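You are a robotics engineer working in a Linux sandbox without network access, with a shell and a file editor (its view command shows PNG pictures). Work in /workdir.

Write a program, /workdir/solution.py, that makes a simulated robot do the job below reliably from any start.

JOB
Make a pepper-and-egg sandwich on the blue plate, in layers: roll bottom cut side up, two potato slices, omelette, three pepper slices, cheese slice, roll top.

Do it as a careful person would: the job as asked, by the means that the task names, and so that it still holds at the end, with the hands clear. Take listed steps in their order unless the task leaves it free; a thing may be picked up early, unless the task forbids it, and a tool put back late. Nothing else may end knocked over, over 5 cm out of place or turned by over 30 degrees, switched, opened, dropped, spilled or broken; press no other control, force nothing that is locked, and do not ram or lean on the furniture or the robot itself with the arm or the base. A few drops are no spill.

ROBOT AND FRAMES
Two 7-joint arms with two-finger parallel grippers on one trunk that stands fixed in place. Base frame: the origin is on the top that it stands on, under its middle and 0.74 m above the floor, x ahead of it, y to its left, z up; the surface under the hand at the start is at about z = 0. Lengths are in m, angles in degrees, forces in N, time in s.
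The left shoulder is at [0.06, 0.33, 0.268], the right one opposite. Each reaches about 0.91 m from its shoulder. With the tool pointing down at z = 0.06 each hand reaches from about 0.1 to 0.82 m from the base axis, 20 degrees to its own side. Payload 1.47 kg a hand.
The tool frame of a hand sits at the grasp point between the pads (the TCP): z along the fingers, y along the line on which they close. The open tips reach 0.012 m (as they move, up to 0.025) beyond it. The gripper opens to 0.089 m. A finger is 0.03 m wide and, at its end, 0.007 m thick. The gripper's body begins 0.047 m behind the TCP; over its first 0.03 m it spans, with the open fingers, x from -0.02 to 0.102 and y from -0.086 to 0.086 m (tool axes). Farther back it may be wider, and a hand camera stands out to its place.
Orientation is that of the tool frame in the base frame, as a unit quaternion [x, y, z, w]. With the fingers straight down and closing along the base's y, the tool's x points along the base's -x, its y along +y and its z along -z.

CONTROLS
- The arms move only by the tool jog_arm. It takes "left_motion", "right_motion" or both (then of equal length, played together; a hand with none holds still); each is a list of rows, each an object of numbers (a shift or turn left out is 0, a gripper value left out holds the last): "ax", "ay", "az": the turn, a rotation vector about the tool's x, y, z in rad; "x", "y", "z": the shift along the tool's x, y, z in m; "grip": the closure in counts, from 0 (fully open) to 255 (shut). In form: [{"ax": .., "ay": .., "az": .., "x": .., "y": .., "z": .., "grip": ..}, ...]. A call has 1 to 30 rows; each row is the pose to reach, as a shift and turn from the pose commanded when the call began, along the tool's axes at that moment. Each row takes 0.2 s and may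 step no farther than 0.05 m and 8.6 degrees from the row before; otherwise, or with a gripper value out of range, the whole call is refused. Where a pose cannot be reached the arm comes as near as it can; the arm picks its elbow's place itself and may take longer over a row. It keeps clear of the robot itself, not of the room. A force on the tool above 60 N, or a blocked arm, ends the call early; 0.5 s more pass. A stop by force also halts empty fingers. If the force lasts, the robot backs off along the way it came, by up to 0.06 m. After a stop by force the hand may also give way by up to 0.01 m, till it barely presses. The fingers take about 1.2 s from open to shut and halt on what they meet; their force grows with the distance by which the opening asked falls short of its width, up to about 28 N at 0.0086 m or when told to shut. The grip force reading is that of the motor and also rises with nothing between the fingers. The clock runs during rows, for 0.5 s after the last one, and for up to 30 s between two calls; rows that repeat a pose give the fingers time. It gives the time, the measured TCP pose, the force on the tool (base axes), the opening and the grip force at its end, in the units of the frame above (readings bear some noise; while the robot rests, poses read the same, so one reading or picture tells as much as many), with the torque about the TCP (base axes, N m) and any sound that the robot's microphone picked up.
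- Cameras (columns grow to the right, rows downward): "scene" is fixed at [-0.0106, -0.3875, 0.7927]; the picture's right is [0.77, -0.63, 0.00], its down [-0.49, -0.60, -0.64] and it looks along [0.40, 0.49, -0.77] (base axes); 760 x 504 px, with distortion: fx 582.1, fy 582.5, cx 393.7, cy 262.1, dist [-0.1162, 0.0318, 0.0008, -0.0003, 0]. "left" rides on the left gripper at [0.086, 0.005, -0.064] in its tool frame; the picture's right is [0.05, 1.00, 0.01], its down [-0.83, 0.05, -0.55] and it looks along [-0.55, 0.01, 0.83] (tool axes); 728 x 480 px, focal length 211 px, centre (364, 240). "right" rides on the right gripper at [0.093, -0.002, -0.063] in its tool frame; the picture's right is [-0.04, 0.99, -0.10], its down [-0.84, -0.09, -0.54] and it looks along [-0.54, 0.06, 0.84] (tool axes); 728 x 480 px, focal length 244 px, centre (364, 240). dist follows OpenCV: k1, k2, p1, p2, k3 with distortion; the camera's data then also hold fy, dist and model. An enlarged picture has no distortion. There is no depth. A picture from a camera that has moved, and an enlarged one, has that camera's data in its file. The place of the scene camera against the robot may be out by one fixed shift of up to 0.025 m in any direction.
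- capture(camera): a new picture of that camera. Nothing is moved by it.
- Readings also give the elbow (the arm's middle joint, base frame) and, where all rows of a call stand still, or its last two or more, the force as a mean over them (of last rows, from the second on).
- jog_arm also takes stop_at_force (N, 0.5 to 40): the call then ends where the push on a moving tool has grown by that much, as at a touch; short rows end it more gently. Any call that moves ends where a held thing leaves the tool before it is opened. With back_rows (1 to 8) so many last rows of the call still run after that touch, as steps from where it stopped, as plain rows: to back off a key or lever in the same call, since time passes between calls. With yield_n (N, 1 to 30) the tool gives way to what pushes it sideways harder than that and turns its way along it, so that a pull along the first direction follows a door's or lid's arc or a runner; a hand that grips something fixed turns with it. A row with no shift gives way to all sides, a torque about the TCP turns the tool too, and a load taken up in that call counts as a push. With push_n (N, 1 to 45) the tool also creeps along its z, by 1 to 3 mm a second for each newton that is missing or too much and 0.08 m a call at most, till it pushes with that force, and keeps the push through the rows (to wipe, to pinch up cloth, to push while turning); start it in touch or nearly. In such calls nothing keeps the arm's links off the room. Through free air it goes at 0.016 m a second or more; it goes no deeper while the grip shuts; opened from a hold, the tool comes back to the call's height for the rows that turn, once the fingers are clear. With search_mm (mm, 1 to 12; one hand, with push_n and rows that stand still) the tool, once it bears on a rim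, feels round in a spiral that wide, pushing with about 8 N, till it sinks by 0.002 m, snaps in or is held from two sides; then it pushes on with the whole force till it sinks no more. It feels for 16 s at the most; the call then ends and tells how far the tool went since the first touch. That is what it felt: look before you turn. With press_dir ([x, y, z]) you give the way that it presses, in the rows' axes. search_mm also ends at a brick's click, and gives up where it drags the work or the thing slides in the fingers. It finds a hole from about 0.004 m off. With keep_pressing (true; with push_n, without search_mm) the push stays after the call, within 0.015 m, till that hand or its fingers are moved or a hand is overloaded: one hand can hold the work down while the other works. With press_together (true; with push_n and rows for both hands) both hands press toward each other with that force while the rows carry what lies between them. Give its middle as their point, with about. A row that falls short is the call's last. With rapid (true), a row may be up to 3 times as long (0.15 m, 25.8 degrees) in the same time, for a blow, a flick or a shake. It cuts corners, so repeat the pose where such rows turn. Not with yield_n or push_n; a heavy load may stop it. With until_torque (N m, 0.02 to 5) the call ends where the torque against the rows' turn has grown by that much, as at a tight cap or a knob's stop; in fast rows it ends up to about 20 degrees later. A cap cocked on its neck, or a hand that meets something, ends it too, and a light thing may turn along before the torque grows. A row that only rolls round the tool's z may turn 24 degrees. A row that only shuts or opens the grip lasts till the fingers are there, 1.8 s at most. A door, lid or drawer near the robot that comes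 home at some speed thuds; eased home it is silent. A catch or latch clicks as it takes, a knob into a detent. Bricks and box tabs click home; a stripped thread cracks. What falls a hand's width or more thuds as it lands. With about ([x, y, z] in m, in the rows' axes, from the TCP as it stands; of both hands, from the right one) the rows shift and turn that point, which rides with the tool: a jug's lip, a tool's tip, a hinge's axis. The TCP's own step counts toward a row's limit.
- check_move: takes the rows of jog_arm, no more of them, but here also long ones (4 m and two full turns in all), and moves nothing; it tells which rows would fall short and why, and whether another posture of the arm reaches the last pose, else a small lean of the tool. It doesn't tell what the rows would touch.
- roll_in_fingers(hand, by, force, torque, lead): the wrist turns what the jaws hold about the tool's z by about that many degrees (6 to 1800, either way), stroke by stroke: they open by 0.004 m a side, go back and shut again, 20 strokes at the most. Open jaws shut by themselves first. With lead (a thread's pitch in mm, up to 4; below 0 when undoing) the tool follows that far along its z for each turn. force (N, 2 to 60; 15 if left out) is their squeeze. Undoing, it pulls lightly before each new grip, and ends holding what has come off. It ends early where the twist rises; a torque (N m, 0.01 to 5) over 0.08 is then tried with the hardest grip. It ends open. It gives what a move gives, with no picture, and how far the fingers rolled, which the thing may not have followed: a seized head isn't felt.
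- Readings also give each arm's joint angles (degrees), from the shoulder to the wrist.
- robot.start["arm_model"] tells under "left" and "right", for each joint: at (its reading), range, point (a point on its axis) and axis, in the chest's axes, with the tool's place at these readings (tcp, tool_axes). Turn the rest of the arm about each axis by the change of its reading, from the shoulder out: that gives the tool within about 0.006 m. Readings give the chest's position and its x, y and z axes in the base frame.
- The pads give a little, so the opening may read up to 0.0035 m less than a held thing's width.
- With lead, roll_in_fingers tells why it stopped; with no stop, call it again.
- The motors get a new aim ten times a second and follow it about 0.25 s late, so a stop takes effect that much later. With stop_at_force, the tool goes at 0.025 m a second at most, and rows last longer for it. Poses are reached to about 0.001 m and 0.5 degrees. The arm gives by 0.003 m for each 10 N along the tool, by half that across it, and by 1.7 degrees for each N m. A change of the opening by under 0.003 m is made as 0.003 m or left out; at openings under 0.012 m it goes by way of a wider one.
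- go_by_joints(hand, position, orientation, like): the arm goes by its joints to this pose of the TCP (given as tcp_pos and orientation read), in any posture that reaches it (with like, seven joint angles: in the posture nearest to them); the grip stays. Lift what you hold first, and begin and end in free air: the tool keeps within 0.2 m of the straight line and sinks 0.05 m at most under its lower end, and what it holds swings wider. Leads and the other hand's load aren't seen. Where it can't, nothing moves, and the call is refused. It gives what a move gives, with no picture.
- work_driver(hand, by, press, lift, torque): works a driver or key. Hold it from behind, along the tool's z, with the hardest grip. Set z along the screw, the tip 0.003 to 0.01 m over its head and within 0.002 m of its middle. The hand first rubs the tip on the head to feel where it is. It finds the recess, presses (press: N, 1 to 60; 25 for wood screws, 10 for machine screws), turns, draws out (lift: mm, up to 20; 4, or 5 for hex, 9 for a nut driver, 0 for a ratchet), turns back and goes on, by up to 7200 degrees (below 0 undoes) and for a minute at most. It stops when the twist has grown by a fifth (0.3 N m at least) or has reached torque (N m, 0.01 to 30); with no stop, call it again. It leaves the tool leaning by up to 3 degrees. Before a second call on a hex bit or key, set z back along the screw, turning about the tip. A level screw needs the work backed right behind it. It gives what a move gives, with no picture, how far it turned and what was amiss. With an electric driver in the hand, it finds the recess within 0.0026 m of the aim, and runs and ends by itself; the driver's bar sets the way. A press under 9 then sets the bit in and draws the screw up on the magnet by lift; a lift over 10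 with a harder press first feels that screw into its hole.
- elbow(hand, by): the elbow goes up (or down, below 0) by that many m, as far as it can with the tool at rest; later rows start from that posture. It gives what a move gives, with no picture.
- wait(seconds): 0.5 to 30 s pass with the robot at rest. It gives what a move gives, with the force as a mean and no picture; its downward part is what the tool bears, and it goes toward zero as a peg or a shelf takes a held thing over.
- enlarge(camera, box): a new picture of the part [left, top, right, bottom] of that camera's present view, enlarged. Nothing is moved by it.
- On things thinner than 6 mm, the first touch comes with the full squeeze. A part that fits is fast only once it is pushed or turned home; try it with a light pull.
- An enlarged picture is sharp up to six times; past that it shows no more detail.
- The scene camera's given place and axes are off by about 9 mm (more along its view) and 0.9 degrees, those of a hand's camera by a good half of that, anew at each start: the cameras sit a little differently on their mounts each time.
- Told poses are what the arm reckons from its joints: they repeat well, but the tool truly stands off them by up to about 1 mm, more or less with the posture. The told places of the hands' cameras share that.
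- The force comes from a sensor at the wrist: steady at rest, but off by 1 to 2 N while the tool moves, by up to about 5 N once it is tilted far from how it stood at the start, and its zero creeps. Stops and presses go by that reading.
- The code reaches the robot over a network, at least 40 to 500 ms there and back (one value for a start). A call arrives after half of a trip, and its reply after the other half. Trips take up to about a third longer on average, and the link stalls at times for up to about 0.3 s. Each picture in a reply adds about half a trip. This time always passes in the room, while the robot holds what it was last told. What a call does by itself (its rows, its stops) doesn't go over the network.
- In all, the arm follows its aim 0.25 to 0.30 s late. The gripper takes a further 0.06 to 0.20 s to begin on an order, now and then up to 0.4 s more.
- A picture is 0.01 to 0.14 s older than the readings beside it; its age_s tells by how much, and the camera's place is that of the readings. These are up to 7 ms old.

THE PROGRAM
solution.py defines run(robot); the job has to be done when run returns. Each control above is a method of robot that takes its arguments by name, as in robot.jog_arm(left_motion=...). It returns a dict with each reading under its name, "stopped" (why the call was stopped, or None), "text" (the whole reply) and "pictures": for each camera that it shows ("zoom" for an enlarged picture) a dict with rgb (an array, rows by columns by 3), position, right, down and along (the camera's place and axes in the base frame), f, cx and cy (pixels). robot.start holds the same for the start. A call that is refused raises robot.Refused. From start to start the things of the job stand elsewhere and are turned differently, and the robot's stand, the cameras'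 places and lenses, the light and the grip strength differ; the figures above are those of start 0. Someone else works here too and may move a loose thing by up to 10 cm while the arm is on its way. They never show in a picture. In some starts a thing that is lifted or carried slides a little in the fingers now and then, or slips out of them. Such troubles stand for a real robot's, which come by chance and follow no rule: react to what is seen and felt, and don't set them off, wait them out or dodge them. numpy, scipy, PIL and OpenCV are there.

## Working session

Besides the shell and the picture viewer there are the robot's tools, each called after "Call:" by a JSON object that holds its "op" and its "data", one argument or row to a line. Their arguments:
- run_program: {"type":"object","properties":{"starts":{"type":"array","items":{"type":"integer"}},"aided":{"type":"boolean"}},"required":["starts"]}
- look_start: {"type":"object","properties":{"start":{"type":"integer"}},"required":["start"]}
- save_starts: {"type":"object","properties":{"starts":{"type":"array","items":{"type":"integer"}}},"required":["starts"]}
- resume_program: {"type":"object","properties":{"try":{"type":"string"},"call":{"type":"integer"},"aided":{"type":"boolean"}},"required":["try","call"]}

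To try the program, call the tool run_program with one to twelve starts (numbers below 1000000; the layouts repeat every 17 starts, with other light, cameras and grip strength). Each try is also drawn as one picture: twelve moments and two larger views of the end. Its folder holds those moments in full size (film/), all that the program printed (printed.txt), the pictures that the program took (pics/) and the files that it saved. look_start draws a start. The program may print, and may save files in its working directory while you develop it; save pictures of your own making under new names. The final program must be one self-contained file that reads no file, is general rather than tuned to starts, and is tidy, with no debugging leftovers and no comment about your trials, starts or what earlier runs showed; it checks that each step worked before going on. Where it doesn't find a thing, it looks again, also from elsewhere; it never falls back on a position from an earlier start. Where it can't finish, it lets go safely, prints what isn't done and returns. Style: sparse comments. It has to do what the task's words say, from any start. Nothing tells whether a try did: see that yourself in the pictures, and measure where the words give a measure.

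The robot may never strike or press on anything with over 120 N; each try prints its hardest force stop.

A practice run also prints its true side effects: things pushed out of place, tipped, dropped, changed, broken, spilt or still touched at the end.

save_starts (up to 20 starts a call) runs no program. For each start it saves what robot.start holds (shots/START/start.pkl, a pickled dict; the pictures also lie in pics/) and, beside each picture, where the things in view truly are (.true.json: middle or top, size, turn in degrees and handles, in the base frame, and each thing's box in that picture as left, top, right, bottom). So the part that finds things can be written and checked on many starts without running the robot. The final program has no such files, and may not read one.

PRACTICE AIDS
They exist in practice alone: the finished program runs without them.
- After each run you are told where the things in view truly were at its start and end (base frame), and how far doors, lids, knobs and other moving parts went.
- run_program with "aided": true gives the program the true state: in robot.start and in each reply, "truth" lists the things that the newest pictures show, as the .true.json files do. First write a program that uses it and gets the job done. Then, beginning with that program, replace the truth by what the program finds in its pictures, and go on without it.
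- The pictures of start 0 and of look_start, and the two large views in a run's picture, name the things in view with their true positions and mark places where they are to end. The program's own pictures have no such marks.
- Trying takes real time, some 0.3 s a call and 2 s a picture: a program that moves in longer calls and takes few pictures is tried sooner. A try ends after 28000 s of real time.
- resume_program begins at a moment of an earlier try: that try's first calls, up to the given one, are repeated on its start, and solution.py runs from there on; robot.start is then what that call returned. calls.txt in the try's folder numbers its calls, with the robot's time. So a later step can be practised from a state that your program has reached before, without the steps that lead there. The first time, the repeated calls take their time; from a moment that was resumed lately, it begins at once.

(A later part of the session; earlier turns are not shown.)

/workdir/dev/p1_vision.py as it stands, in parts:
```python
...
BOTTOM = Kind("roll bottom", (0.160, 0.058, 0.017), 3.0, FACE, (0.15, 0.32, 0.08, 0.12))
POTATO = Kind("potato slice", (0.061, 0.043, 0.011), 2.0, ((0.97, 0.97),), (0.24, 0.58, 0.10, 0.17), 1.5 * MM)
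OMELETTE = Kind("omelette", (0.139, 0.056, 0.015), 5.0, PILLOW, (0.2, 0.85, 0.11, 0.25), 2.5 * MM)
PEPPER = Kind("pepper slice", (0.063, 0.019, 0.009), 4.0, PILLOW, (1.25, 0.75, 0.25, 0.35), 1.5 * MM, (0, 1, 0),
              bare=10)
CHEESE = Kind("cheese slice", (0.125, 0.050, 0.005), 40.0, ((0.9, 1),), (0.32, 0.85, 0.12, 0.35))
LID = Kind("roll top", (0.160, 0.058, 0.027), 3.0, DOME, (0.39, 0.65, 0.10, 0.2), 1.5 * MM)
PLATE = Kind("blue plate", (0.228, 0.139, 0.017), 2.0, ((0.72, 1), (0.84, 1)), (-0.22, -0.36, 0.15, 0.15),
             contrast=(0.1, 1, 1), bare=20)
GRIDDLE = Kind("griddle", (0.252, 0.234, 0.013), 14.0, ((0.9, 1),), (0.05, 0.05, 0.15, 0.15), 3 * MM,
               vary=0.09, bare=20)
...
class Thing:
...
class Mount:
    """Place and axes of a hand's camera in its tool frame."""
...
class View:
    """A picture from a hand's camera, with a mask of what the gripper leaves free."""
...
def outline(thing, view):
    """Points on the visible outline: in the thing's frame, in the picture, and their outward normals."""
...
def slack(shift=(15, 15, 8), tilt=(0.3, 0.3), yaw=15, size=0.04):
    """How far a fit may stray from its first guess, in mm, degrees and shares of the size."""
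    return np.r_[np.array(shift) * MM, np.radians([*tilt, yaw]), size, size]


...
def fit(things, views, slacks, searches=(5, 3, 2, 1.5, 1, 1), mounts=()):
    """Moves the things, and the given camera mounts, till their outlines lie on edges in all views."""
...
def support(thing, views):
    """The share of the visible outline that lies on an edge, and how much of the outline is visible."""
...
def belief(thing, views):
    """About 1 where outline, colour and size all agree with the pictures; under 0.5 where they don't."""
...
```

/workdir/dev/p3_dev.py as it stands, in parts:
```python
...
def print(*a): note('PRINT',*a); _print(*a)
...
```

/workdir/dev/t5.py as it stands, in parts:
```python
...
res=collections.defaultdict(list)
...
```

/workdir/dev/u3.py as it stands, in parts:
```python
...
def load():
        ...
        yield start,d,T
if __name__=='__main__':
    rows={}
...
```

View /workdir/dev/o.png

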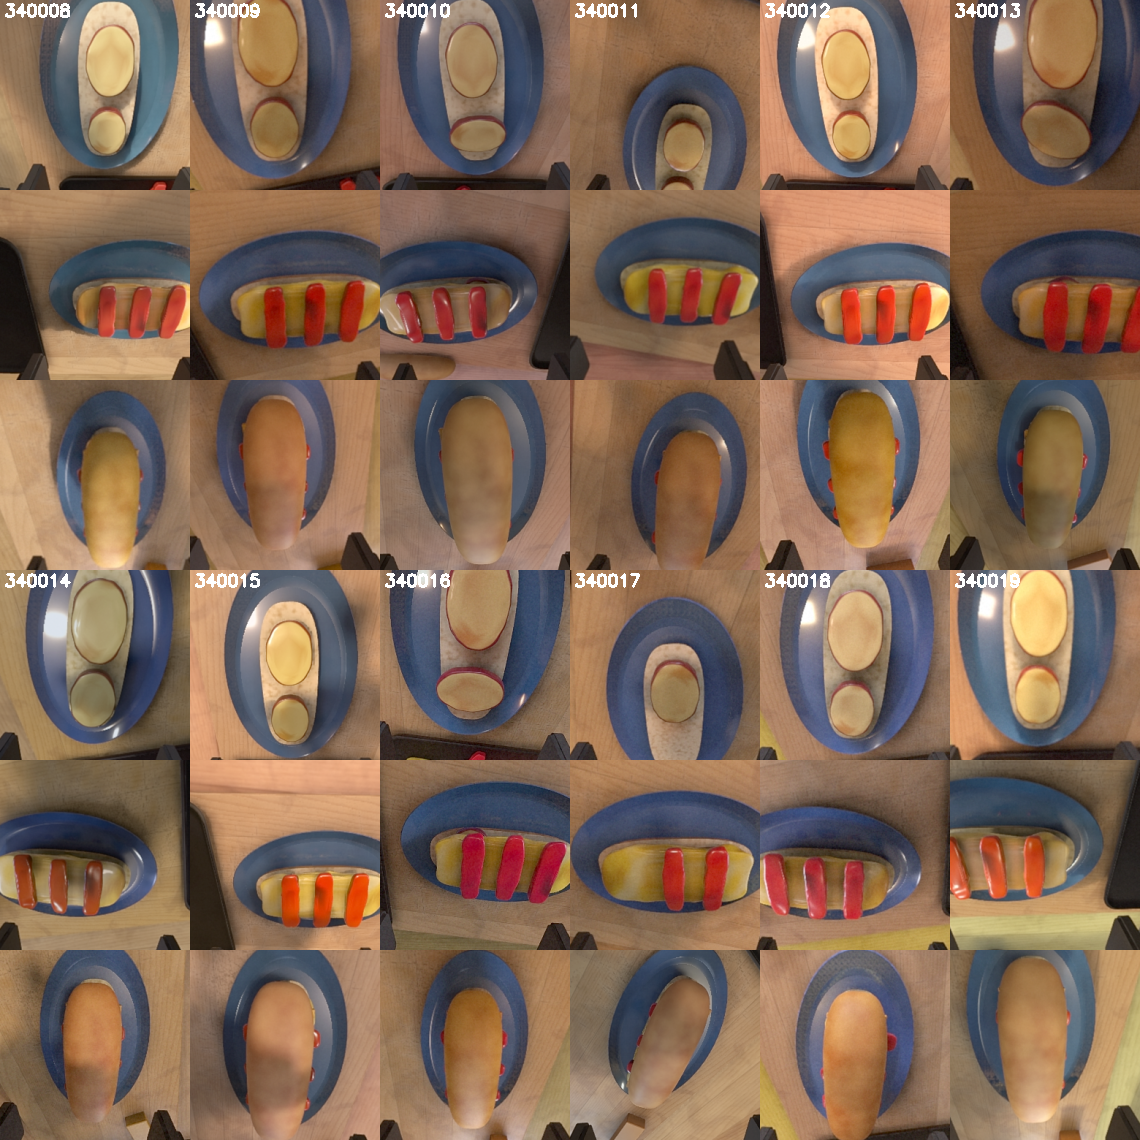

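Call:
{"op": "run_program", "data": {
  "starts": [911003,27154,608219,143377,775640,86912,432081,999317,250746,567008,18835,694462]
}}

```text
start 911003: the program ran to its end; ended at 498 s after 290 calls; force stops 0; side effects: none; picture: runs/074_start911003/film.png
truly, at the start (base frame, m): roll bottom middle [0.554, 0.22, 0.008], turned -176.0 degrees; potato slice middle [0.357, -0.324, 0.014], turned 73.0 degrees; potato slice middle [0.434, -0.3, 0.014], turned 60.0 degrees; omelette middle [0.288, -0.255, 0.016], turned -92.0 degrees; roasted pepper slice middle [0.351, -0.206, 0.013], turned 64.0 degrees; roasted pepper slice middle [0.395, -0.206, 0.013], turned -102.0 degrees; roasted pepper slice middle [0.451, -0.208, 0.013], turned 99.0 degrees; cheese slice middle [0.275, 0.248, 0.031], turned 82.0 degrees; roll top middle [0.522, 0.026, 0.015], turned 135.0 degrees; blue oval plate middle [0.339, -0.008, 0.013], turned -89.0 degrees; beech cutting board middle [0.355, -0.023, -0.002], turned -92.0 degrees; cheddar block middle [0.276, 0.246, 0.016], turned 73.0 degrees; black griddle middle [0.35, -0.255, 0.011], turned 90.0 degrees
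truly, at the end (base frame, m): roll bottom middle [0.34, -0.009, 0.018], turned 91.0 degrees; potato slice middle [0.342, -0.044, 0.032], turned 93.0 degrees; omelette middle [0.339, 0.019, 0.045], turned -88.0 degrees; roasted pepper slice middle [0.338, 0.029, 0.057], turned -179.0 degrees; roasted pepper slice middle [0.34, -0.006, 0.057], turned 2.0 degrees; roasted pepper slice middle [0.341, -0.043, 0.057], turned -177.0 degrees; cheese slice middle [0.34, -0.008, 0.063], turned 91.0 degrees; roll top middle [0.341, -0.008, 0.079], turned 91.0 degrees; blue oval plate middle [0.339, -0.008, 0.013], turned -89.0 degrees; beech cutting board middle [0.355, -0.023, -0.002], turned -92.0 degrees; cheddar block middle [0.276, 0.246, 0.016], turned 73.0 degrees; black griddle middle [0.35, -0.255, 0.011], turned 90.0 degrees

start 27154: the program ran to its end; ended at 535 s after 281 calls; force stops 0; side effects: none; picture: runs/074_start27154/film.png
truly, at the start (base frame, m): roll bottom middle [0.523, 0.082, 0.006], turned 148.0 degrees; potato slice middle [0.319, -0.36, 0.011], turned -24.0 degrees; potato slice middle [0.406, -0.358, 0.011], turned 11.0 degrees; omelette middle [0.252, -0.319, 0.013], turned -92.0 degrees; roasted pepper slice middle [0.313, -0.282, 0.01], turned -111.0 degrees; roasted pepper slice middle [0.358, -0.269, 0.01], turned 58.0 degrees; roasted pepper slice middle [0.433, -0.26, 0.01], turned -79.0 degrees; cheese slice middle [0.272, 0.159, 0.027], turned -65.0 degrees; roll top middle [0.408, 0.25, 0.015], turned 67.0 degrees; blue oval plate middle [0.311, -0.05, 0.01], turned -105.0 degrees; cheddar block middle [0.277, 0.157, 0.013], turned 117.0 degrees; beech cutting board middle [0.334, -0.083, -0.004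], turned -92.0 degrees; black griddle middle [0.315, -0.308, 0.008], turned 88.0 degrees
truly, at the end (base frame, m): roll bottom middle [0.312, -0.051, 0.015], turned 75.0 degrees; omelette middle [0.311, -0.051, 0.042], turned -104.0 degrees; roasted pepper slice middle [0.323, -0.017, 0.054], turned -15.0 degrees; roasted pepper slice middle [0.313, -0.052, 0.054], turned 165.0 degrees; roasted pepper slice middle [0.302, -0.089, 0.054], turned -15.0 degrees; cheese slice middle [0.311, -0.052, 0.061], turned -104.0 degrees; roll top middle [0.312, -0.05, 0.077], turned 75.0 degrees; blue oval plate middle [0.311, -0.051, 0.01], turned -105.0 degrees; cheddar block middle [0.277, 0.157, 0.013], turned 117.0 degrees; beech cutting board middle [0.334, -0.083, -0.004], turned -92.0 degrees; black griddle middle [0.315, -0.308, 0.008], turned 88.0 degrees
Trying again: the pepper slice is no longer where it was seen.

start 608219: the program ran to its end; ended at 537 s after 309 calls; force stops 0; side effects: none; picture: runs/074_start608219/film.png
truly, at the start (base frame, m): roll bottom middle [0.49, 0.315, 0.011], turned 37.0 degrees; potato slice middle [0.441, -0.333, 0.013], turned -48.0 degrees; potato slice middle [0.51, -0.335, 0.013], turned -142.0 degrees; omelette middle [0.352, -0.291, 0.015], turned 119.0 degrees; roasted pepper slice middle [0.39, -0.217, 0.011], turned -117.0 degrees; roasted pepper slice middle [0.451, -0.228, 0.011], turned -94.0 degrees; roasted pepper slice middle [0.51, -0.233, 0.011], turned -50.0 degrees; cheese slice middle [0.29, 0.18, 0.029], turned 0.0 degrees; roll top middle [0.227, -0.001, 0.013], turned 102.0 degrees; blue oval plate middle [0.374, -0.043, 0.011], turned -71.0 degrees; beech cutting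 board middle [0.394, -0.045, -0.003], turned -85.0 degrees; cheddar block middle [0.29, 0.183, 0.015], turned 160.0 degrees; black griddle middle [0.421, -0.277, 0.01], turned 101.0 degrees
truly, at the end (base frame, m): roll bottom middle [0.375, -0.042, 0.016], turned 109.0 degrees; potato slice middle [0.364, -0.007, 0.031], turned -71.0 degrees; potato slice middle [0.388, -0.075, 0.031], turned -160.0 degrees; omelette middle [0.375, -0.04, 0.044], turned 109.0 degrees; roasted pepper slice middle [0.375, -0.04, 0.055], turned 19.0 degrees; roasted pepper slice middle [0.365, -0.006, 0.056], turned 20.0 degrees; roasted pepper slice middle [0.387, -0.074, 0.055], turned -161.0 degrees; roll top middle [0.376, -0.042, 0.078], turned 109.0 degrees; blue oval plate middle [0.374, -0.043, 0.011], turned -71.0 degrees; beech cutting board middle [0.394, -0.045, -0.003], turned -85.0 degrees; cheddar block middle [0.29, 0.183, 0.015], turned 160.0 degrees; black griddle middle [0.421, -0.277, 0.01], turned 101.0 degrees
Trying again: the potato slice is no longer where it was seen.
Trying again: the roll top slipped out of the fingers.

start 143377: the program ran to its end; ended at 591 s after 323 calls; force stops 0; side effects: none; picture: runs/074_start143377/film.png
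truly, at the start (base frame, m): roll bottom middle [0.55, 0.145, 0.01], turned 51.0 degrees; potato slice middle [0.336, -0.313, 0.015], turned 149.0 degrees; potato slice middle [0.411, -0.296, 0.015], turned -28.0 degrees; omelette middle [0.264, -0.225, 0.016], turned -98.0 degrees; roasted pepper slice middle [0.349, -0.164, 0.013], turned 68.0 degrees; roasted pepper slice middle [0.382, -0.189, 0.013], turned 47.0 degrees; roasted pepper slice middle [0.438, -0.199, 0.013], turned -150.0 degrees; cheese slice middle [0.3, 0.245, 0.033], turned -104.0 degrees; roll top middle [0.4, 0.252, 0.019], turned -84.0 degrees; blue oval plate middle [0.341, 0.025, 0.014], turned -92.0 degrees; black griddle middle [0.334, -0.233, 0.011], turned 84.0 degrees; beech cutting board middle [0.362, -0.008, 0.0], turned -96.0 degrees; cheddar block middle [0.296, 0.247, 0.018], turned 84.0 degrees
truly, at the end (base frame, m): roll bottom middle [0.341, 0.025, 0.018], turned -92.0 degrees; potato slice middle [0.341, -0.011, 0.033], turned 178.0 degrees; omelette middle [0.342, 0.024, 0.046], turned -92.0 degrees; roasted pepper slice middle [0.342, 0.026, 0.058], turned 178.0 degrees; roasted pepper slice middle [0.34, -0.009, 0.058], turned 179.0 degrees; roasted pepper slice middle [0.342, 0.061, 0.058], turned -2.0 degrees; cheese slice middle [0.341, 0.021, 0.065], turned -91.0 degrees; roll top middle [0.342, 0.027, 0.081], turned -92.0 degrees; blue oval plate middle [0.341, 0.025, 0.014], turned -92.0 degrees; black griddle middle [0.334, -0.233, 0.011], turned 84.0 degrees; beech cutting board middle [0.362, -0.008, 0.0], turned -96.0 degrees; cheddar block middle [0.296, 0.247, 0.018], turned 84.0 degrees
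Trying again: the roll top slipped out of the fingers.

start 775640: the program ran to its end; ended at 624 s after 322 calls; force stops 0; side effects: none; picture: runs/074_start775640/film.png
truly, at the start (base frame, m): roll bottom middle [0.471, 0.027, 0.011], turned -93.0 degrees; potato slice middle [0.421, -0.306, 0.012], turned 12.0 degrees; potato slice middle [0.504, -0.287, 0.012], turned -14.0 degrees; omelette middle [0.327, -0.256, 0.014], turned -88.0 degrees; roasted pepper slice middle [0.369, -0.179, 0.011], turned -43.0 degrees; roasted pepper slice middle [0.432, -0.179, 0.011], turned -68.0 degrees; roasted pepper slice middle [0.475, -0.165, 0.011], turned 138.0 degrees; cheese slice middle [0.232, 0.188, 0.027], turned 111.0 degrees; roll top middle [0.316, 0.263, 0.016], turned -35.0 degrees; blue oval plate middle [0.34, -0.004, 0.011], turned -79.0 degrees; black griddle middle [0.397, -0.254, 0.009], turned 101.0 degrees; beech cutting board middle [0.38, -0.036, -0.003], turned -82.0 degrees
truly, at the end (base frame, m): roll bottom middle [0.341, -0.003, 0.016], turned -79.0 degrees; potato slice middle [0.335, 0.033, 0.029], turned 102.0 degrees; omelette middle [0.342, -0.005, 0.042], turned -79.0 degrees; roasted pepper slice middle [0.337, 0.033, 0.054], turned 12.0 degrees; roasted pepper slice middle [0.35, -0.038, 0.054], turned 11.0 degrees; roasted pepper slice middle [0.341, -0.002, 0.054], turned -169.0 degrees; roll top middle [0.342, -0.003, 0.077], turned -78.0 degrees; blue oval plate middle [0.34, -0.004, 0.011], turned -79.0 degrees; black griddle middle [0.397, -0.254, 0.009], turned 101.0 degrees; beech cutting board middle [0.38, -0.036, -0.003], turned -82.0 degrees; cheddar block middle [0.218, 0.183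, 0.013], turned -83.0 degrees
Trying again: the right hand does not reach [0.27  0.188 0.2  ].

start 86912: the program ran to its end; ended at 587 s after 271 calls; force stops 0; side effects: none; picture: runs/074_start86912/film.png
truly, at the start (base frame, m): roll bottom middle [0.3, -0.315, 0.018], turned 101.0 degrees; potato slice middle [0.373, -0.325, 0.015], turned 73.0 degrees; potato slice middle [0.454, -0.351, 0.015], turned -55.0 degrees; omelette middle [0.415, 0.083, 0.013], turned 96.0 degrees; roasted pepper slice middle [0.345, -0.257, 0.014], turned -76.0 degrees; roasted pepper slice middle [0.405, -0.223, 0.014], turned -90.0 degrees; roasted pepper slice middle [0.439, -0.242, 0.014], turned -84.0 degrees; cheese slice middle [0.198, 0.132, 0.033], turned 88.0 degrees; roll top middle [0.385, 0.281, 0.019], turned 87.0 degrees; blue oval plate middle [0.296, -0.049, 0.014], turned -85.0 degrees; beech cutting board middle [0.326, -0.075, 0.0], turned -83.0 degrees; black griddle middle [0.36, -0.295, 0.012], turned 97.0 degrees; napkin middle [0.122, -0.604, 0.011], its own corners [[0.169, -0.573, -0.005], [0.221, -0.646, -0.005], [0.123, -0.673, -0.005], [0.035, -0.484, -0.005]], 33% lying open
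truly, at the end (base frame, m): roll bottom middle [0.297, -0.049, 0.019], turned 95.0 degrees; roasted pepper slice middle [0.292, -0.014, 0.058], turned -174.0 degrees; roasted pepper slice middle [0.301, -0.085, 0.058], turned 6.0 degrees; roasted pepper slice middle [0.298, -0.05, 0.058], turned 5.0 degrees; roll top middle [0.297, -0.049, 0.081], turned 95.0 degrees; blue oval plate middle [0.296, -0.049, 0.014], turned -85.0 degrees; beech cutting board middle [0.326, -0.075, 0.0], turned -83.0 degrees; black griddle middle [0.36, -0.295, 0.012], turned 97.0 degrees; cheddar block middle [0.201, 0.132, 0.018], turned -94.0 degrees; napkin middle [0.122, -0.604, 0.011], its own corners [[0.169, -0.573, -0.005], [0.221, -0.646, -0.005], [0.123, -0.673, -0.005], [0.035, -0.484, -0.005]], 33% lying open

start 432081: the program ran to its end; ended at 570 s after 297 calls; force stops 0; side effects: none; picture: runs/074_start432081/film.png
truly, at the start (base frame, m): roll bottom middle [0.574, 0.147, 0.013], turned -176.0 degrees; potato slice middle [0.363, -0.298, 0.019], turned -179.0 degrees; potato slice middle [0.44, -0.31, 0.019], turned -26.0 degrees; omelette middle [0.298, -0.248, 0.021], turned -98.0 degrees; roasted pepper slice middle [0.367, -0.201, 0.018], turned -54.0 degrees; roasted pepper slice middle [0.414, -0.192, 0.018], turned -79.0 degrees; roasted pepper slice middle [0.46, -0.199, 0.018], turned 125.0 degrees; cheese slice middle [0.3, 0.225, 0.038], turned -174.0 degrees; roll top middle [0.55, 0.281, 0.022], turned -11.0 degrees; blue oval plate middle [0.357, -0.006, 0.018], turned -105.0 degrees; cheddar block middle [0.3, 0.231, 0.022], turned -173.0 degrees; beech cutting board middle [0.376, -0.019, 0.004], turned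 -94.0 degrees; black griddle middle [0.364, -0.255, 0.016], turned 84.0 degrees
truly, at the end (base frame, m): roll bottom middle [0.358, -0.005, 0.023], turned 75.0 degrees; potato slice middle [0.349, -0.039, 0.037], turned -103.0 degrees; omelette middle [0.358, -0.006, 0.05], turned -105.0 degrees; roasted pepper slice middle [0.368, 0.029, 0.062], turned -14.0 degrees; roasted pepper slice middle [0.35, -0.04, 0.062], turned -14.0 degrees; roasted pepper slice middle [0.357, -0.005, 0.062], turned 165.0 degrees; cheese slice middle [0.359, -0.005, 0.069], turned -105.0 degrees; roll top middle [0.358, -0.004, 0.085], turned 75.0 degrees; blue oval plate middle [0.357, -0.006, 0.018], turned -105.0 degrees; cheddar block middle [0.3, 0.231, 0.022], turned -173.0 degrees; beech cutting board middle [0.376, -0.019, 0.004], turned -94.0 degrees; black griddle middle [0.364, -0.255, 0.016], turned 84.0 degrees
Trying again: the pepper slice is no longer where it was seen.

start 999317: the program ran to its end; ended at 619 s after 297 calls; force stops 0; side effects: none; picture: runs/074_start999317/film.png
truly, at the start (base frame, m): roll bottom middle [0.313, -0.407, 0.023], turned -173.0 degrees; potato slice middle [0.339, -0.327, 0.019], turned 120.0 degrees; potato slice middle [0.381, -0.26, 0.019], turned -76.0 degrees; omelette middle [0.393, 0.209, 0.018], turned -85.0 degrees; roasted pepper slice middle [0.249, -0.348, 0.019], turned -4.0 degrees; roasted pepper slice middle [0.261, -0.308, 0.019], turned -15.0 degrees; roasted pepper slice middle [0.251, -0.246, 0.019], turned 9.0 degrees; cheese slice middle [0.274, 0.156, 0.037], turned -108.0 degrees; roll top middle [0.459, 0.037, 0.024], turned -149.0 degrees; blue oval plate middle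 [0.301, -0.067, 0.019], turned -110.0 degrees; beech cutting board middle [0.336, -0.081, 0.004], turned -95.0 degrees; black griddle middle [0.305, -0.34, 0.016], turned 177.0 degrees; napkin middle [0.075, -0.577, 0.016], its own corners [[0.126, -0.554, -0.001], [0.166, -0.635, -0.001], [0.065, -0.645, -0.001], [0.008, -0.444, -0.001]], 33% lying open
truly, at the end (base frame, m): roll bottom middle [0.301, -0.067, 0.024], turned -110.0 degrees; potato slice middle [0.289, -0.101, 0.038], turned -109.0 degrees; omelette middle [0.301, -0.067, 0.05], turned -109.0 degrees; roasted pepper slice middle [0.312, -0.033, 0.062], turned 160.0 degrees; roasted pepper slice middle [0.301, -0.067, 0.062], turned -19.0 degrees; roasted pepper slice middle [0.29, -0.102, 0.062], turned -21.0 degrees; cheese slice middle [0.302, -0.068, 0.069], turned -111.0 degrees; roll top middle [0.301, -0.068, 0.085], turned -110.0 degrees; blue oval plate middle [0.301, -0.067, 0.019], turned -110.0 degrees; beech cutting board middle [0.336, -0.081, 0.004], turned -95.0 degrees; cheddar block middle [0.276, 0.161, 0.022], turned 78.0 degrees; black griddle middle [0.305, -0.34, 0.016], turned 177.0 degrees; napkin middle [0.075, -0.577, 0.016], its own corners [[0.126, -0.554, -0.001], [0.166, -0.635, -0.001], [0.065, -0.645, -0.001], [0.008, -0.444, -0.001]], 33% lying open
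Trying again: the roll bottom has something in the fingers' way.

start 250746: the program ran to its end; ended at 589 s after 337 calls; force stops 0; side effects: none; picture: runs/074_start250746/film.png
truly, at the start (base frame, m): roll bottom middle [0.517, 0.212, 0.008], turned -73.0 degrees; potato slice middle [0.359, -0.336, 0.021], turned 146.0 degrees; potato slice middle [0.454, -0.311, 0.021], turned -156.0 degrees; omelette middle [0.292, -0.249, 0.023], turned -102.0 degrees; roasted pepper slice middle [0.357, -0.211, 0.02], turned -93.0 degrees; roasted pepper slice middle [0.406, -0.198, 0.02], turned -73.0 degrees; roasted pepper slice middle [0.456, -0.202, 0.02], turned 102.0 degrees; cheese slice middle [0.254, 0.196, 0.037], turned 2.0 degrees; roll top middle [0.382, 0.247, 0.025], turned 123.0 degrees; blue oval plate middle [0.315, -0.001, 0.02], turned -97.0 degrees; beech cutting board middle [0.346, -0.041, 0.006], turned -87.0 degrees; black griddle middle [0.356, -0.261, 0.019], turned 91.0 degrees; cheddar block middle [0.25, 0.197, 0.023], turned -152.0 degrees
truly, at the end (base frame, m): roll bottom middle [0.315, 0.0, 0.025], turned -97.0 degrees; potato slice middle [0.32, 0.035, 0.039], turned -96.0 degrees; omelette middle [0.315, -0.002, 0.052], turned -96.0 degrees; roasted pepper slice middle [0.312, -0.036, 0.063], turned -7.0 degrees; roasted pepper slice middle [0.321, 0.035, 0.063], turned -8.0 degrees; roasted pepper slice middle [0.315, 0.0, 0.063], turned 172.0 degrees; roll top middle [0.316, -0.001, 0.086], turned 83.0 degrees; blue oval plate middle [0.315, -0.001, 0.02], turned -97.0 degrees; beech cutting board middle [0.346, -0.041, 0.006], turned -87.0 degrees; black griddle middle [0.356, -0.261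, 0.019], turned 91.0 degrees; cheddar block middle [0.25, 0.196, 0.023], turned -153.0 degrees
Trying again: the roll bottom has something in the fingers' way.
Trying again: the cheese slice slipped out of the fingers.

start 567008: the program ran to its end; ended at 568 s after 348 calls; force stops 0; side effects: none; picture: runs/074_start567008/film.png
truly, at the start (base frame, m): roll bottom middle [0.554, 0.22, 0.008], turned -176.0 degrees; potato slice middle [0.357, -0.324, 0.014], turned 73.0 degrees; potato slice middle [0.434, -0.3, 0.014], turned 60.0 degrees; omelette middle [0.288, -0.255, 0.016], turned -92.0 degrees; roasted pepper slice middle [0.351, -0.206, 0.013], turned 64.0 degrees; roasted pepper slice middle [0.395, -0.206, 0.013], turned -102.0 degrees; roasted pepper slice middle [0.451, -0.208, 0.013], turned 99.0 degrees; cheese slice middle [0.275, 0.248, 0.031], turned 82.0 degrees; roll top middle [0.522, 0.026, 0.015], turned 135.0 degrees; blue oval plate middle [0.339, -0.008, 0.013], turned -89.0 degrees; black griddle middle [0.35, -0.255, 0.011], turned 90.0 degrees; beech cutting board middle [0.355, -0.023, -0.002], turned -92.0 degrees; cheddar block middle [0.276, 0.246, 0.016], turned 73.0 degrees; napkin middle [0.172, -0.559, 0.01], its own corners [[0.219, -0.528, -0.007], [0.271, -0.601, -0.007], [0.173, -0.628, -0.007], [0.084, -0.439, -0.007]], 33% lying open
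truly, at the end (base frame, m): roll bottom middle [0.339, -0.009, 0.018], turned 91.0 degrees; potato slice middle [0.34, -0.047, 0.032], turned 92.0 degrees; omelette middle [0.34, -0.01, 0.045], turned -89.0 degrees; roasted pepper slice middle [0.338, 0.028, 0.057], turned -178.0 degrees; roasted pepper slice middle [0.341, -0.007, 0.057], turned 2.0 degrees; roasted pepper slice middle [0.341, -0.043, 0.057], turned -179.0 degrees; cheese slice middle [0.341, -0.008, 0.063], turned 90.0 degrees; roll top middle [0.339, -0.008, 0.079], turned 91.0 degrees; blue oval plate middle [0.339, -0.008, 0.013], turned -89.0 degrees; black griddle middle [0.35, -0.255, 0.011], turned 90.0 degrees; beech cutting board middle [0.355, -0.023, -0.002], turned -92.0 degrees; cheddar block middle [0.276, 0.246, 0.016], turned 73.0 degrees
Trying again: the potato slice is no longer where it was seen.
Trying again: the potato slice has something in the fingers' way.
Trying again: the pepper slice has something in the fingers' way.

start 18835: the program ran to its end; ended at 511 s after 290 calls; force stops 0; side effects: none; picture: runs/074_start18835/film.png
truly, at the start (base frame, m): roll bottom middle [0.55, 0.145, 0.01], turned 51.0 degrees; potato slice middle [0.336, -0.313, 0.015], turned 149.0 degrees; potato slice middle [0.411, -0.296, 0.015], turned -28.0 degrees; omelette middle [0.264, -0.225, 0.016], turned -98.0 degrees; roasted pepper slice middle [0.349, -0.164, 0.013], turned 68.0 degrees; roasted pepper slice middle [0.382, -0.189, 0.013], turned 47.0 degrees; roasted pepper slice middle [0.438, -0.199, 0.013], turned -150.0 degrees; cheese slice middle [0.3, 0.245, 0.033], turned -104.0 degrees; roll top middle [0.4, 0.252, 0.019], turned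 -84.0 degrees; blue oval plate middle [0.341, 0.025, 0.014], turned -92.0 degrees; black griddle middle [0.334, -0.233, 0.011], turned 84.0 degrees; cheddar block middle [0.296, 0.247, 0.018], turned 84.0 degrees; beech cutting board middle [0.362, -0.008, 0.0], turned -96.0 degrees
truly, at the end (base frame, m): roll bottom middle [0.341, 0.025, 0.019], turned -92.0 degrees; potato slice middle [0.34, -0.013, 0.033], turned 178.0 degrees; potato slice middle [0.343, 0.061, 0.033], turned -90.0 degrees; omelette middle [0.341, 0.021, 0.046], turned -93.0 degrees; roasted pepper slice middle [0.341, 0.026, 0.058], turned 178.0 degrees; roasted pepper slice middle [0.34, -0.009, 0.058], turned 178.0 degrees; roasted pepper slice middle [0.342, 0.061, 0.058], turned -3.0 degrees; cheese slice middle [0.341, 0.025, 0.065], turned -92.0 degrees; roll top middle [0.342, 0.027, 0.081], turned -92.0 degrees; blue oval plate middle [0.341, 0.025, 0.014], turned -92.0 degrees; black griddle middle [0.334, -0.233, 0.011], turned 84.0 degrees; beech cutting board middle [0.362, -0.008, 0.0], turned -96.0 degrees; cheddar block middle [0.296, 0.247, 0.018], turned 84.0 degrees

start 694462: the program ran to its end; ended at 600 s after 302 calls; force stops 0; side effects: none; picture: runs/074_start694462/film.png
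truly, at the start (base frame, m): roll bottom middle [0.489, 0.071, 0.008], turned 97.0 degrees; potato slice middle [0.295, -0.342, 0.015], turned -78.0 degrees; potato slice middle [0.37, -0.341, 0.015], turned -88.0 degrees; omelette middle [0.225, -0.268, 0.017], turned -88.0 degrees; roasted pepper slice middle [0.295, -0.217, 0.014], turned -78.0 degrees; roasted pepper slice middle [0.349, -0.186, 0.014], turned -110.0 degrees; roasted pepper slice middle [0.38, -0.235, 0.014], turned -92.0 degrees; cheese slice middle [0.224, 0.213, 0.033], turned 12.0 degrees; roll top middle [0.402, 0.28, 0.019], turned -64.0 degrees; blue oval plate middle [0.297, -0.009, 0.014], turned -85.0 degrees; beech cutting board middle [0.314, -0.03, -0.001], turned -91.0 degrees; black griddle middle [0.291, -0.26, 0.012], turned 87.0 degrees; cheddar block middle [0.226, 0.216, 0.018], turned 18.0 degrees
truly, at the end (base frame, m): roll bottom middle [0.297, -0.008, 0.018], turned 95.0 degrees; potato slice middle [0.293, 0.028, 0.033], turned -84.0 degrees; potato slice middle [0.3, -0.044, 0.033], turned -83.0 degrees; omelette middle [0.297, -0.01, 0.046], turned -85.0 degrees; roasted pepper slice middle [0.292, 0.027, 0.058], turned -175.0 degrees; roasted pepper slice middle [0.301, -0.045, 0.058], turned 6.0 degrees; roasted pepper slice middle [0.296, -0.008, 0.058], turned -174.0 degrees; cheese slice middle [0.296, -0.008, 0.065], turned 94.0 degrees; roll top middle [0.296, -0.009, 0.081], turned -84.0 degrees; blue oval plate middle [0.297, -0.009, 0.014], turned -85.0 degrees; beech cutting board middle [0.314, -0.03, -0.001], turned -91.0 degrees; black griddle middle [0.291, -0.26, 0.012], turned 87.0 degrees; cheddar block middle [0.226, 0.216, 0.018], turned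 18.0 degrees
Trying again: the omelette has something in the fingers' way.
```

```bash
cd /workdir; python3 - <<'E'
import glob,cv2,numpy as np
fs=sorted(glob.glob('runs/074_start911003/pics/*.png'),key=lambda f:int(f.split('/')[-1].split('_')[0]))
print(len(fs))
ims=[]
for k in (-25,-24,-23,-22,-21,-17,-9,-5,-1):
    im=cv2.imread(fs[k])[0:420,150:580].copy(); cv2.putText(im,fs[k].split('/')[-1],(4,16),0,.55,(255,255,255),2); ims.append(im)
cv2.imwrite('dev/o.png',np.vstack([np.hstack(ims[i:i+3]) for i in (0,3,6)]))
E
sed -n 1,3p runs/074_start911003/calls.txt | cut -c1-300
```

```text
49
1 0.1 s capture
2 0.2 s capture
3 5.9 s jog_arm
```

View /workdir/dev/o.png

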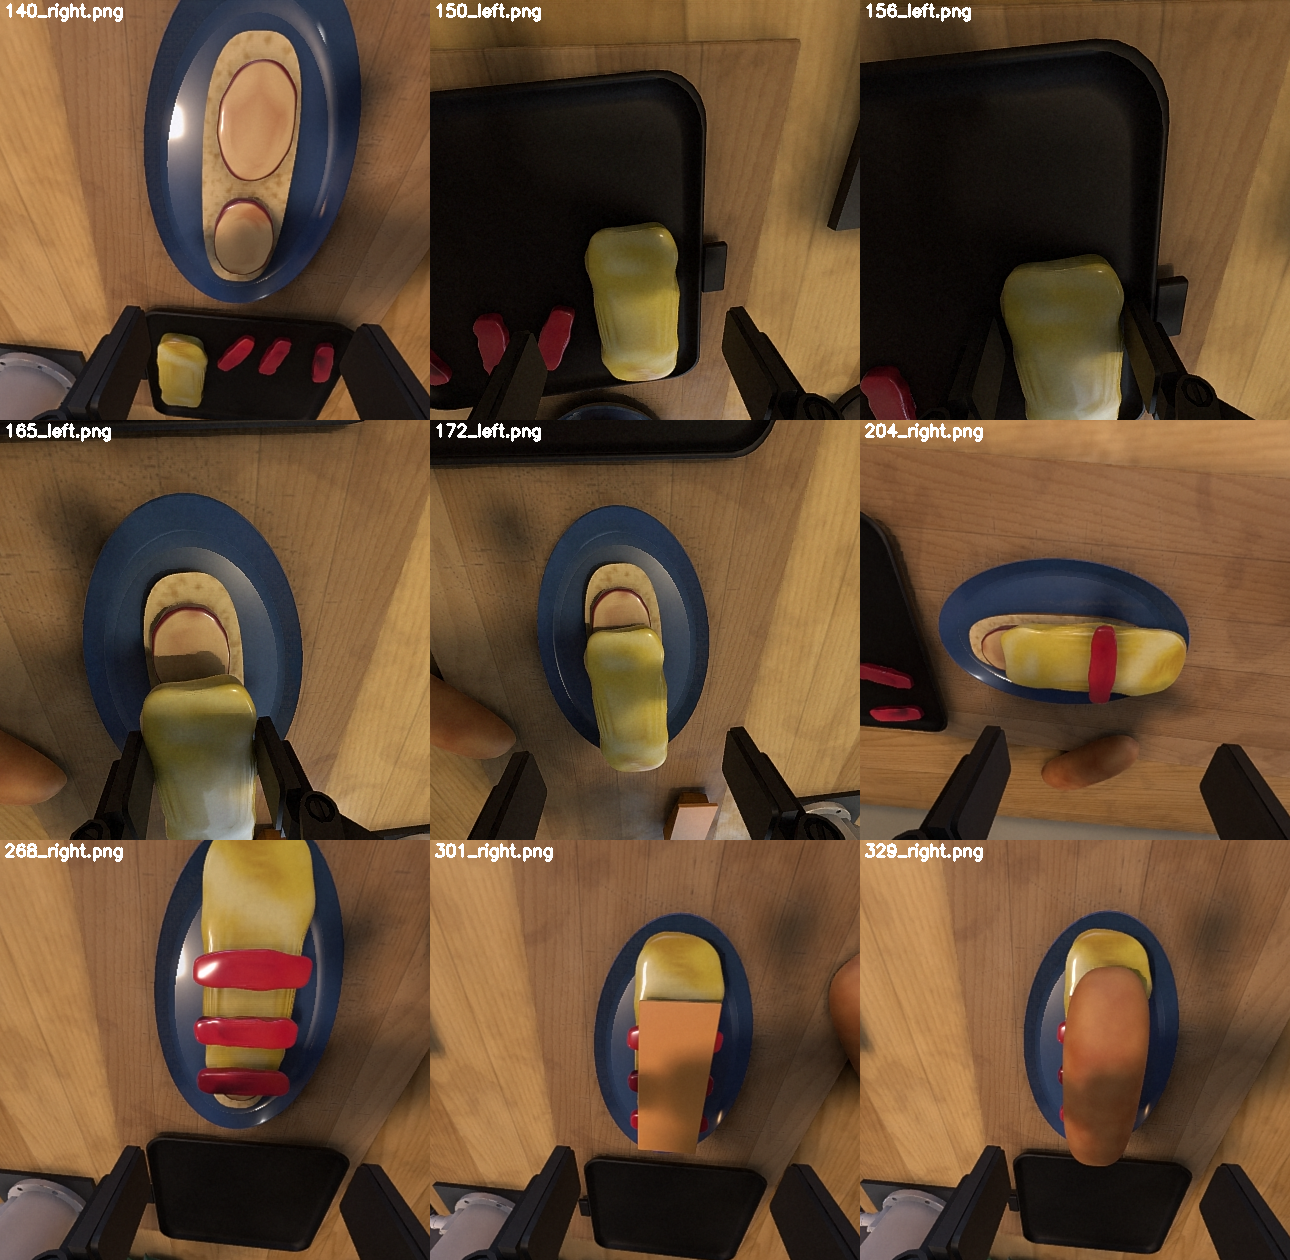

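```bash
cd /workdir; ls runs/*/log.pkl | wc -l; ls dev; cat > dev/slide.py <<'E'
import pickle,glob,sys,cv2,numpy as np,time
from multiprocessing import Pool
from p1_vision import *
K={k.name:k for k in (BOTTOM,POTATO,OMELETTE,PEPPER,CHEESE,LID,PLATE,GRIDDLE)}
def view(e):
    p=dict(e['pic']); p['rgb']=cv2.imdecode(p['rgb'],1)
    return View(p,Mount(*e['mount']),e['pos'],Rotation.from_quat(e['quat']).as_matrix(),e['w'])
SH=np.arange(-6,7)*0.09
def allfits(t,v,tag):
    out=[]
    for s in SH:
        g=replace(t,pos=t.pos+s*t.size[0]*t.rot[:,0])
        if tag=='check': fit([g],[v],[slack((5,5,1),(1,1),5,0.005)],(4,3,2,1.5,1))
        else: fit([g],[v],[slack((4,4,0.7),(0.5,0.5),4,0.02)],(3,2,1.5,1))
        out.append((belief(g,[v]),np.linalg.norm(g.pos-t.pos),support(g,[v])[1]))
    return np.array(out)
def work(f):
    rng=np.random.default_rng(1); L=pickle.load(open(f,'rb')); res=[]
    for i,e in enumerate(L):
        if e['tag'] not in('confirm','check') or not e['fits'] or 'mount' not in e: continue
        n,pos,rot,size=e['fits'][0]; t=Thing(K[n],pos,rot,size); v=view(e)
        tag=e['tag'] if e['tag']=='check' else ('c1' if e['w']>0.086 else 'c2')
        a=allfits(t,v,tag)
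        d=rng.choice([-1,1])*rng.uniform(0.012,0.6*size[0])
        b=allfits(replace(t,pos=pos+d*rot[:,0]+rng.uniform(-.003,.003)*rot[:,1]),v,tag)
        res.append((f.split('/')[-2],i,tag,n,a,d,b))
    return res
if __name__=='__main__':
    fs=[f for f in sorted(glob.glob('../runs/*/log.pkl'))][-int(sys.argv[1]):]
    t=time.time()
    with Pool(2) as p: R=sum(p.map(work,fs,1),[])
    pickle.dump(R,open('slide.pkl','wb')); print(len(R),time.time()-t)
E
cd dev; OMP_NUM_THREADS=1 OPENBLAS_NUM_THREADS=1 timeout 560 python3 slide.py 90
```

```text
116
aided1.py
base.py
cache
common.py
ed.py
ev.sh
final_033.txt
final_049.txt
final_051.txt
gaps.pkl
gaps.py
h.png
layers.py
lst.py
mk.sh
multi.py
n.sh
o.png
o2.png
oa.png
old_p2.txt
p1_v23.txt
p1_v29.txt
p1_v63.txt
p1_vision.py
p2_task.py
p2_v23.txt
p2_v29.txt
p2_v33.txt
p2_v49.txt
p2_v63.txt
p3_dev.py
pinches.py
probe.py
probe2.py
rec.py
rec2.py
rec3.py
rec4.py
rec5.py
rec6.py
rep.py
sc0.png
sc12.png
sc18.png
sc6.png
sheet.py
show.py
slides.py
stats.py
surveyonly.py
t1.py
t10.py
t2.py
t3.py
t4.py
t5.py
t6.py
t7.py
t8.py
t9.py
tc.py
tp.py
tq.py
u1.py
u2.log
u2.py
u3.py
u4.py
u5.py
u6.py
widths.py
x1.py
x10.py
x11.py
x12.py
x13.py
x14.py
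x15.py
x2.py
x3.py
x4.py
x5.py
x6.py
x7.py
x8.py
x9.py
2639 258.0419626235962
```

```bash
cd /workdir/dev; cat > slide2.py <<'E'
import pickle,numpy as np
from collections import defaultdict
R=pickle.load(open('slide.pkl','rb'))
TH={'c1':.45,'c2':.30,'check':.40}
G=defaultdict(list)
for r in R: G[r[2],r[3]].append(r)
def rej(a,tag,idx,pen):
    a=a[idx]; k=np.argmax(a[:,0]-pen*a[:,1]); return a[k,0]<TH[tag] or a[k,1]>0.007
for key in sorted(G):
    tag=key[0]; rs=[r for r in G[key] if not rej(r[4],tag,[6],1)]
    old=[6] if tag!='check' else [5,6,7]
    s=f'{tag:6}{key[1]:14} n{len(rs):4} missed old {np.mean([not rej(r[6],tag,old,1) for r in rs]):.2f}'
    for name,idx in (('all',range(13)),('2nd',range(0,13,2)),('±4',range(2,11))):
        idx=list(idx)
        s+=f' | {name} miss {np.mean([not rej(r[6],tag,idx,1) for r in rs]):.2f} FA {sum(rej(r[4],tag,idx,1) for r in rs)}'
    m=[ (r[4][r[4][:,1]<=0.007,0].max()-(r[4][:,0]-r[4][:,1])[r[4][:,1]>0.007].max()) for r in rs]
    print(s,' margin',np.percentile(m,[0,5,50]).round(2))
print([(r[0],r[1],r[2],r[3]) for r in R if not rej(r[4],r[2],[6],1) and rej(r[4],r[2],list(range(13)),1)])
E
python3 slide2.py
```

```text
c1    cheese slice   n 109 missed old 0.74 | all miss 0.00 FA 0 | 2nd miss 0.04 FA 0 | ±4 miss 0.02 FA 0  margin [0.08 0.12 0.24]
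c1    omelette       n  99 missed old 0.56 | all miss 0.00 FA 0 | 2nd miss 0.01 FA 0 | ±4 miss 0.00 FA 0  margin [0.04 0.14 0.21]
c1    pepper slice   n 343 missed old 0.48 | all miss 0.00 FA 1 | 2nd miss 0.00 FA 1 | ±4 miss 0.00 FA 1  margin [-0.01  0.2   0.31]
c1    potato slice   n 194 missed old 0.03 | all miss 0.00 FA 0 | 2nd miss 0.00 FA 1 | ±4 miss 0.00 FA 0  margin [0.02 0.29 0.44]
c1    roll bottom    n 133 missed old 0.03 | all miss 0.00 FA 0 | 2nd miss 0.00 FA 0 | ±4 miss 0.00 FA 0  margin [0.31 0.34 0.39]
c1    roll top       n 103 missed old 0.20 | all miss 0.00 FA 0 | 2nd miss 0.15 FA 0 | ±4 miss 0.00 FA 0  margin [0.04 0.19 0.3 ]
c2    cheese slice   n 102 missed old 0.98 | all miss 0.00 FA 0 | 2nd miss 0.03 FA 0 | ±4 miss 0.03 FA 0  margin [0.02 0.08 0.22]
c2    omelette       n  98 missed old 1.00 | all miss 0.00 FA 1 | 2nd miss 0.00 FA 0 | ±4 miss 0.01 FA 1  margin [-0.04  0.07  0.15]
c2    pepper slice   n 303 missed old 0.87 | all miss 0.00 FA 0 | 2nd miss 0.00 FA 0 | ±4 miss 0.00 FA 0  margin [0.04 0.15 0.29]
c2    potato slice   n 190 missed old 0.57 | all miss 0.01 FA 1 | 2nd miss 0.00 FA 1 | ±4 miss 0.01 FA 1  margin [-0.15  0.15  0.33]
c2    roll bottom    n 118 missed old 0.62 | all miss 0.00 FA 1 | 2nd miss 0.01 FA 0 | ±4 miss 0.07 FA 1  margin [-0.06  0.16  0.35]
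c2    roll top       n 101 missed old 0.82 | all miss 0.01 FA 0 | 2nd miss 0.02 FA 0 | ±4 miss 0.01 FA 0  margin [0.02 0.1  0.25]
check cheese slice   n  66 missed old 0.09 | all miss 0.00 FA 0 | 2nd miss 0.09 FA 0 | ±4 miss 0.00 FA 0  margin [0.13 0.14 0.2 ]
check omelette       n  79 missed old 0.11 | all miss 0.00 FA 1 | 2nd miss 0.01 FA 0 | ±4 miss 0.00 FA 1  margin [-0.03  0.04  0.13]
check pepper slice   n 232 missed old 0.18 | all miss 0.00 FA 0 | 2nd miss 0.00 FA 0 | ±4 miss 0.00 FA 0  margin [0.13 0.23 0.31]
check potato slice   n 160 missed old 0.07 | all miss 0.00 FA 0 | 2nd miss 0.00 FA 0 | ±4 miss 0.00 FA 0  margin [0.09 0.12 0.29]
check roll bottom    n  95 missed old 0.01 | all miss 0.00 FA 0 | 2nd miss 0.00 FA 0 | ±4 miss 0.00 FA 0  margin [0.12 0.31 0.38]
check roll top       n  77 missed old 0.08 | all miss 0.00 FA 0 | 2nd miss 0.01 FA 0 | ±4 miss 0.00 FA 0  margin [0.04 0.15 0.26]
[('030_start50', 38, 'c1', 'pepper slice'), ('032_start60', 18, 'c2', 'roll bottom'), ('032_start65', 57, 'c2', 'omelette'), ('032_start67', 44, 'c2', 'potato slice'), ('032_start68', 59, 'check', 'omelette')]
```

```bash
cd /workdir/dev; cat > slide3.py <<'E'
from slide import *
ims=[]
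for run,i,tag in [('030_start50', 38, 'c1'), ('032_start60', 18, 'c2'), ('032_start65', 57, 'c2'), ('032_start67', 44, 'c2'), ('032_start68', 59, 'check')]:
    e=pickle.load(open(f'../runs/{run}/log.pkl','rb'))[i]; v=view(e)
    n,pos,rot,size=e['fits'][0]; t=Thing(K[n],pos,rot,size)
    a=allfits(t,v,tag); k=np.argmax(a[:,0]-a[:,1]); print(run,n,a[6].round(3),a[k].round(3))
    im=cv2.imdecode(e['pic']['rgb'],1)[...,::-1].copy()
    for s,c in ((0,(0,255,0)),(SH[k],(255,0,255))):
        for p in outline(replace(t,pos=t.pos+s*t.size[0]*t.rot[:,0]),v)[1]: cv2.circle(im,tuple(p.round().astype(int)),1,c,-1)
    ims.append(im[60:,170:570])
ims.append(ims[0]*0)
cv2.imwrite('o.png',np.vstack([np.hstack(ims[:3]),np.hstack(ims[3:])]))
E
python3 slide3.py
```

```text
030_start50 pepper slice [0.689 0.    1.   ] [0.721 0.011 1.   ]
032_start60 roll bottom [0.679 0.004 0.917] [0.753 0.01  0.917]
032_start65 omelette [0.653 0.001 1.   ] [0.709 0.014 1.   ]
032_start67 potato slice [0.663 0.001 1.   ] [0.826 0.009 1.   ]
032_start68 omelette [0.771 0.    1.   ] [0.808 0.008 1.   ]
```

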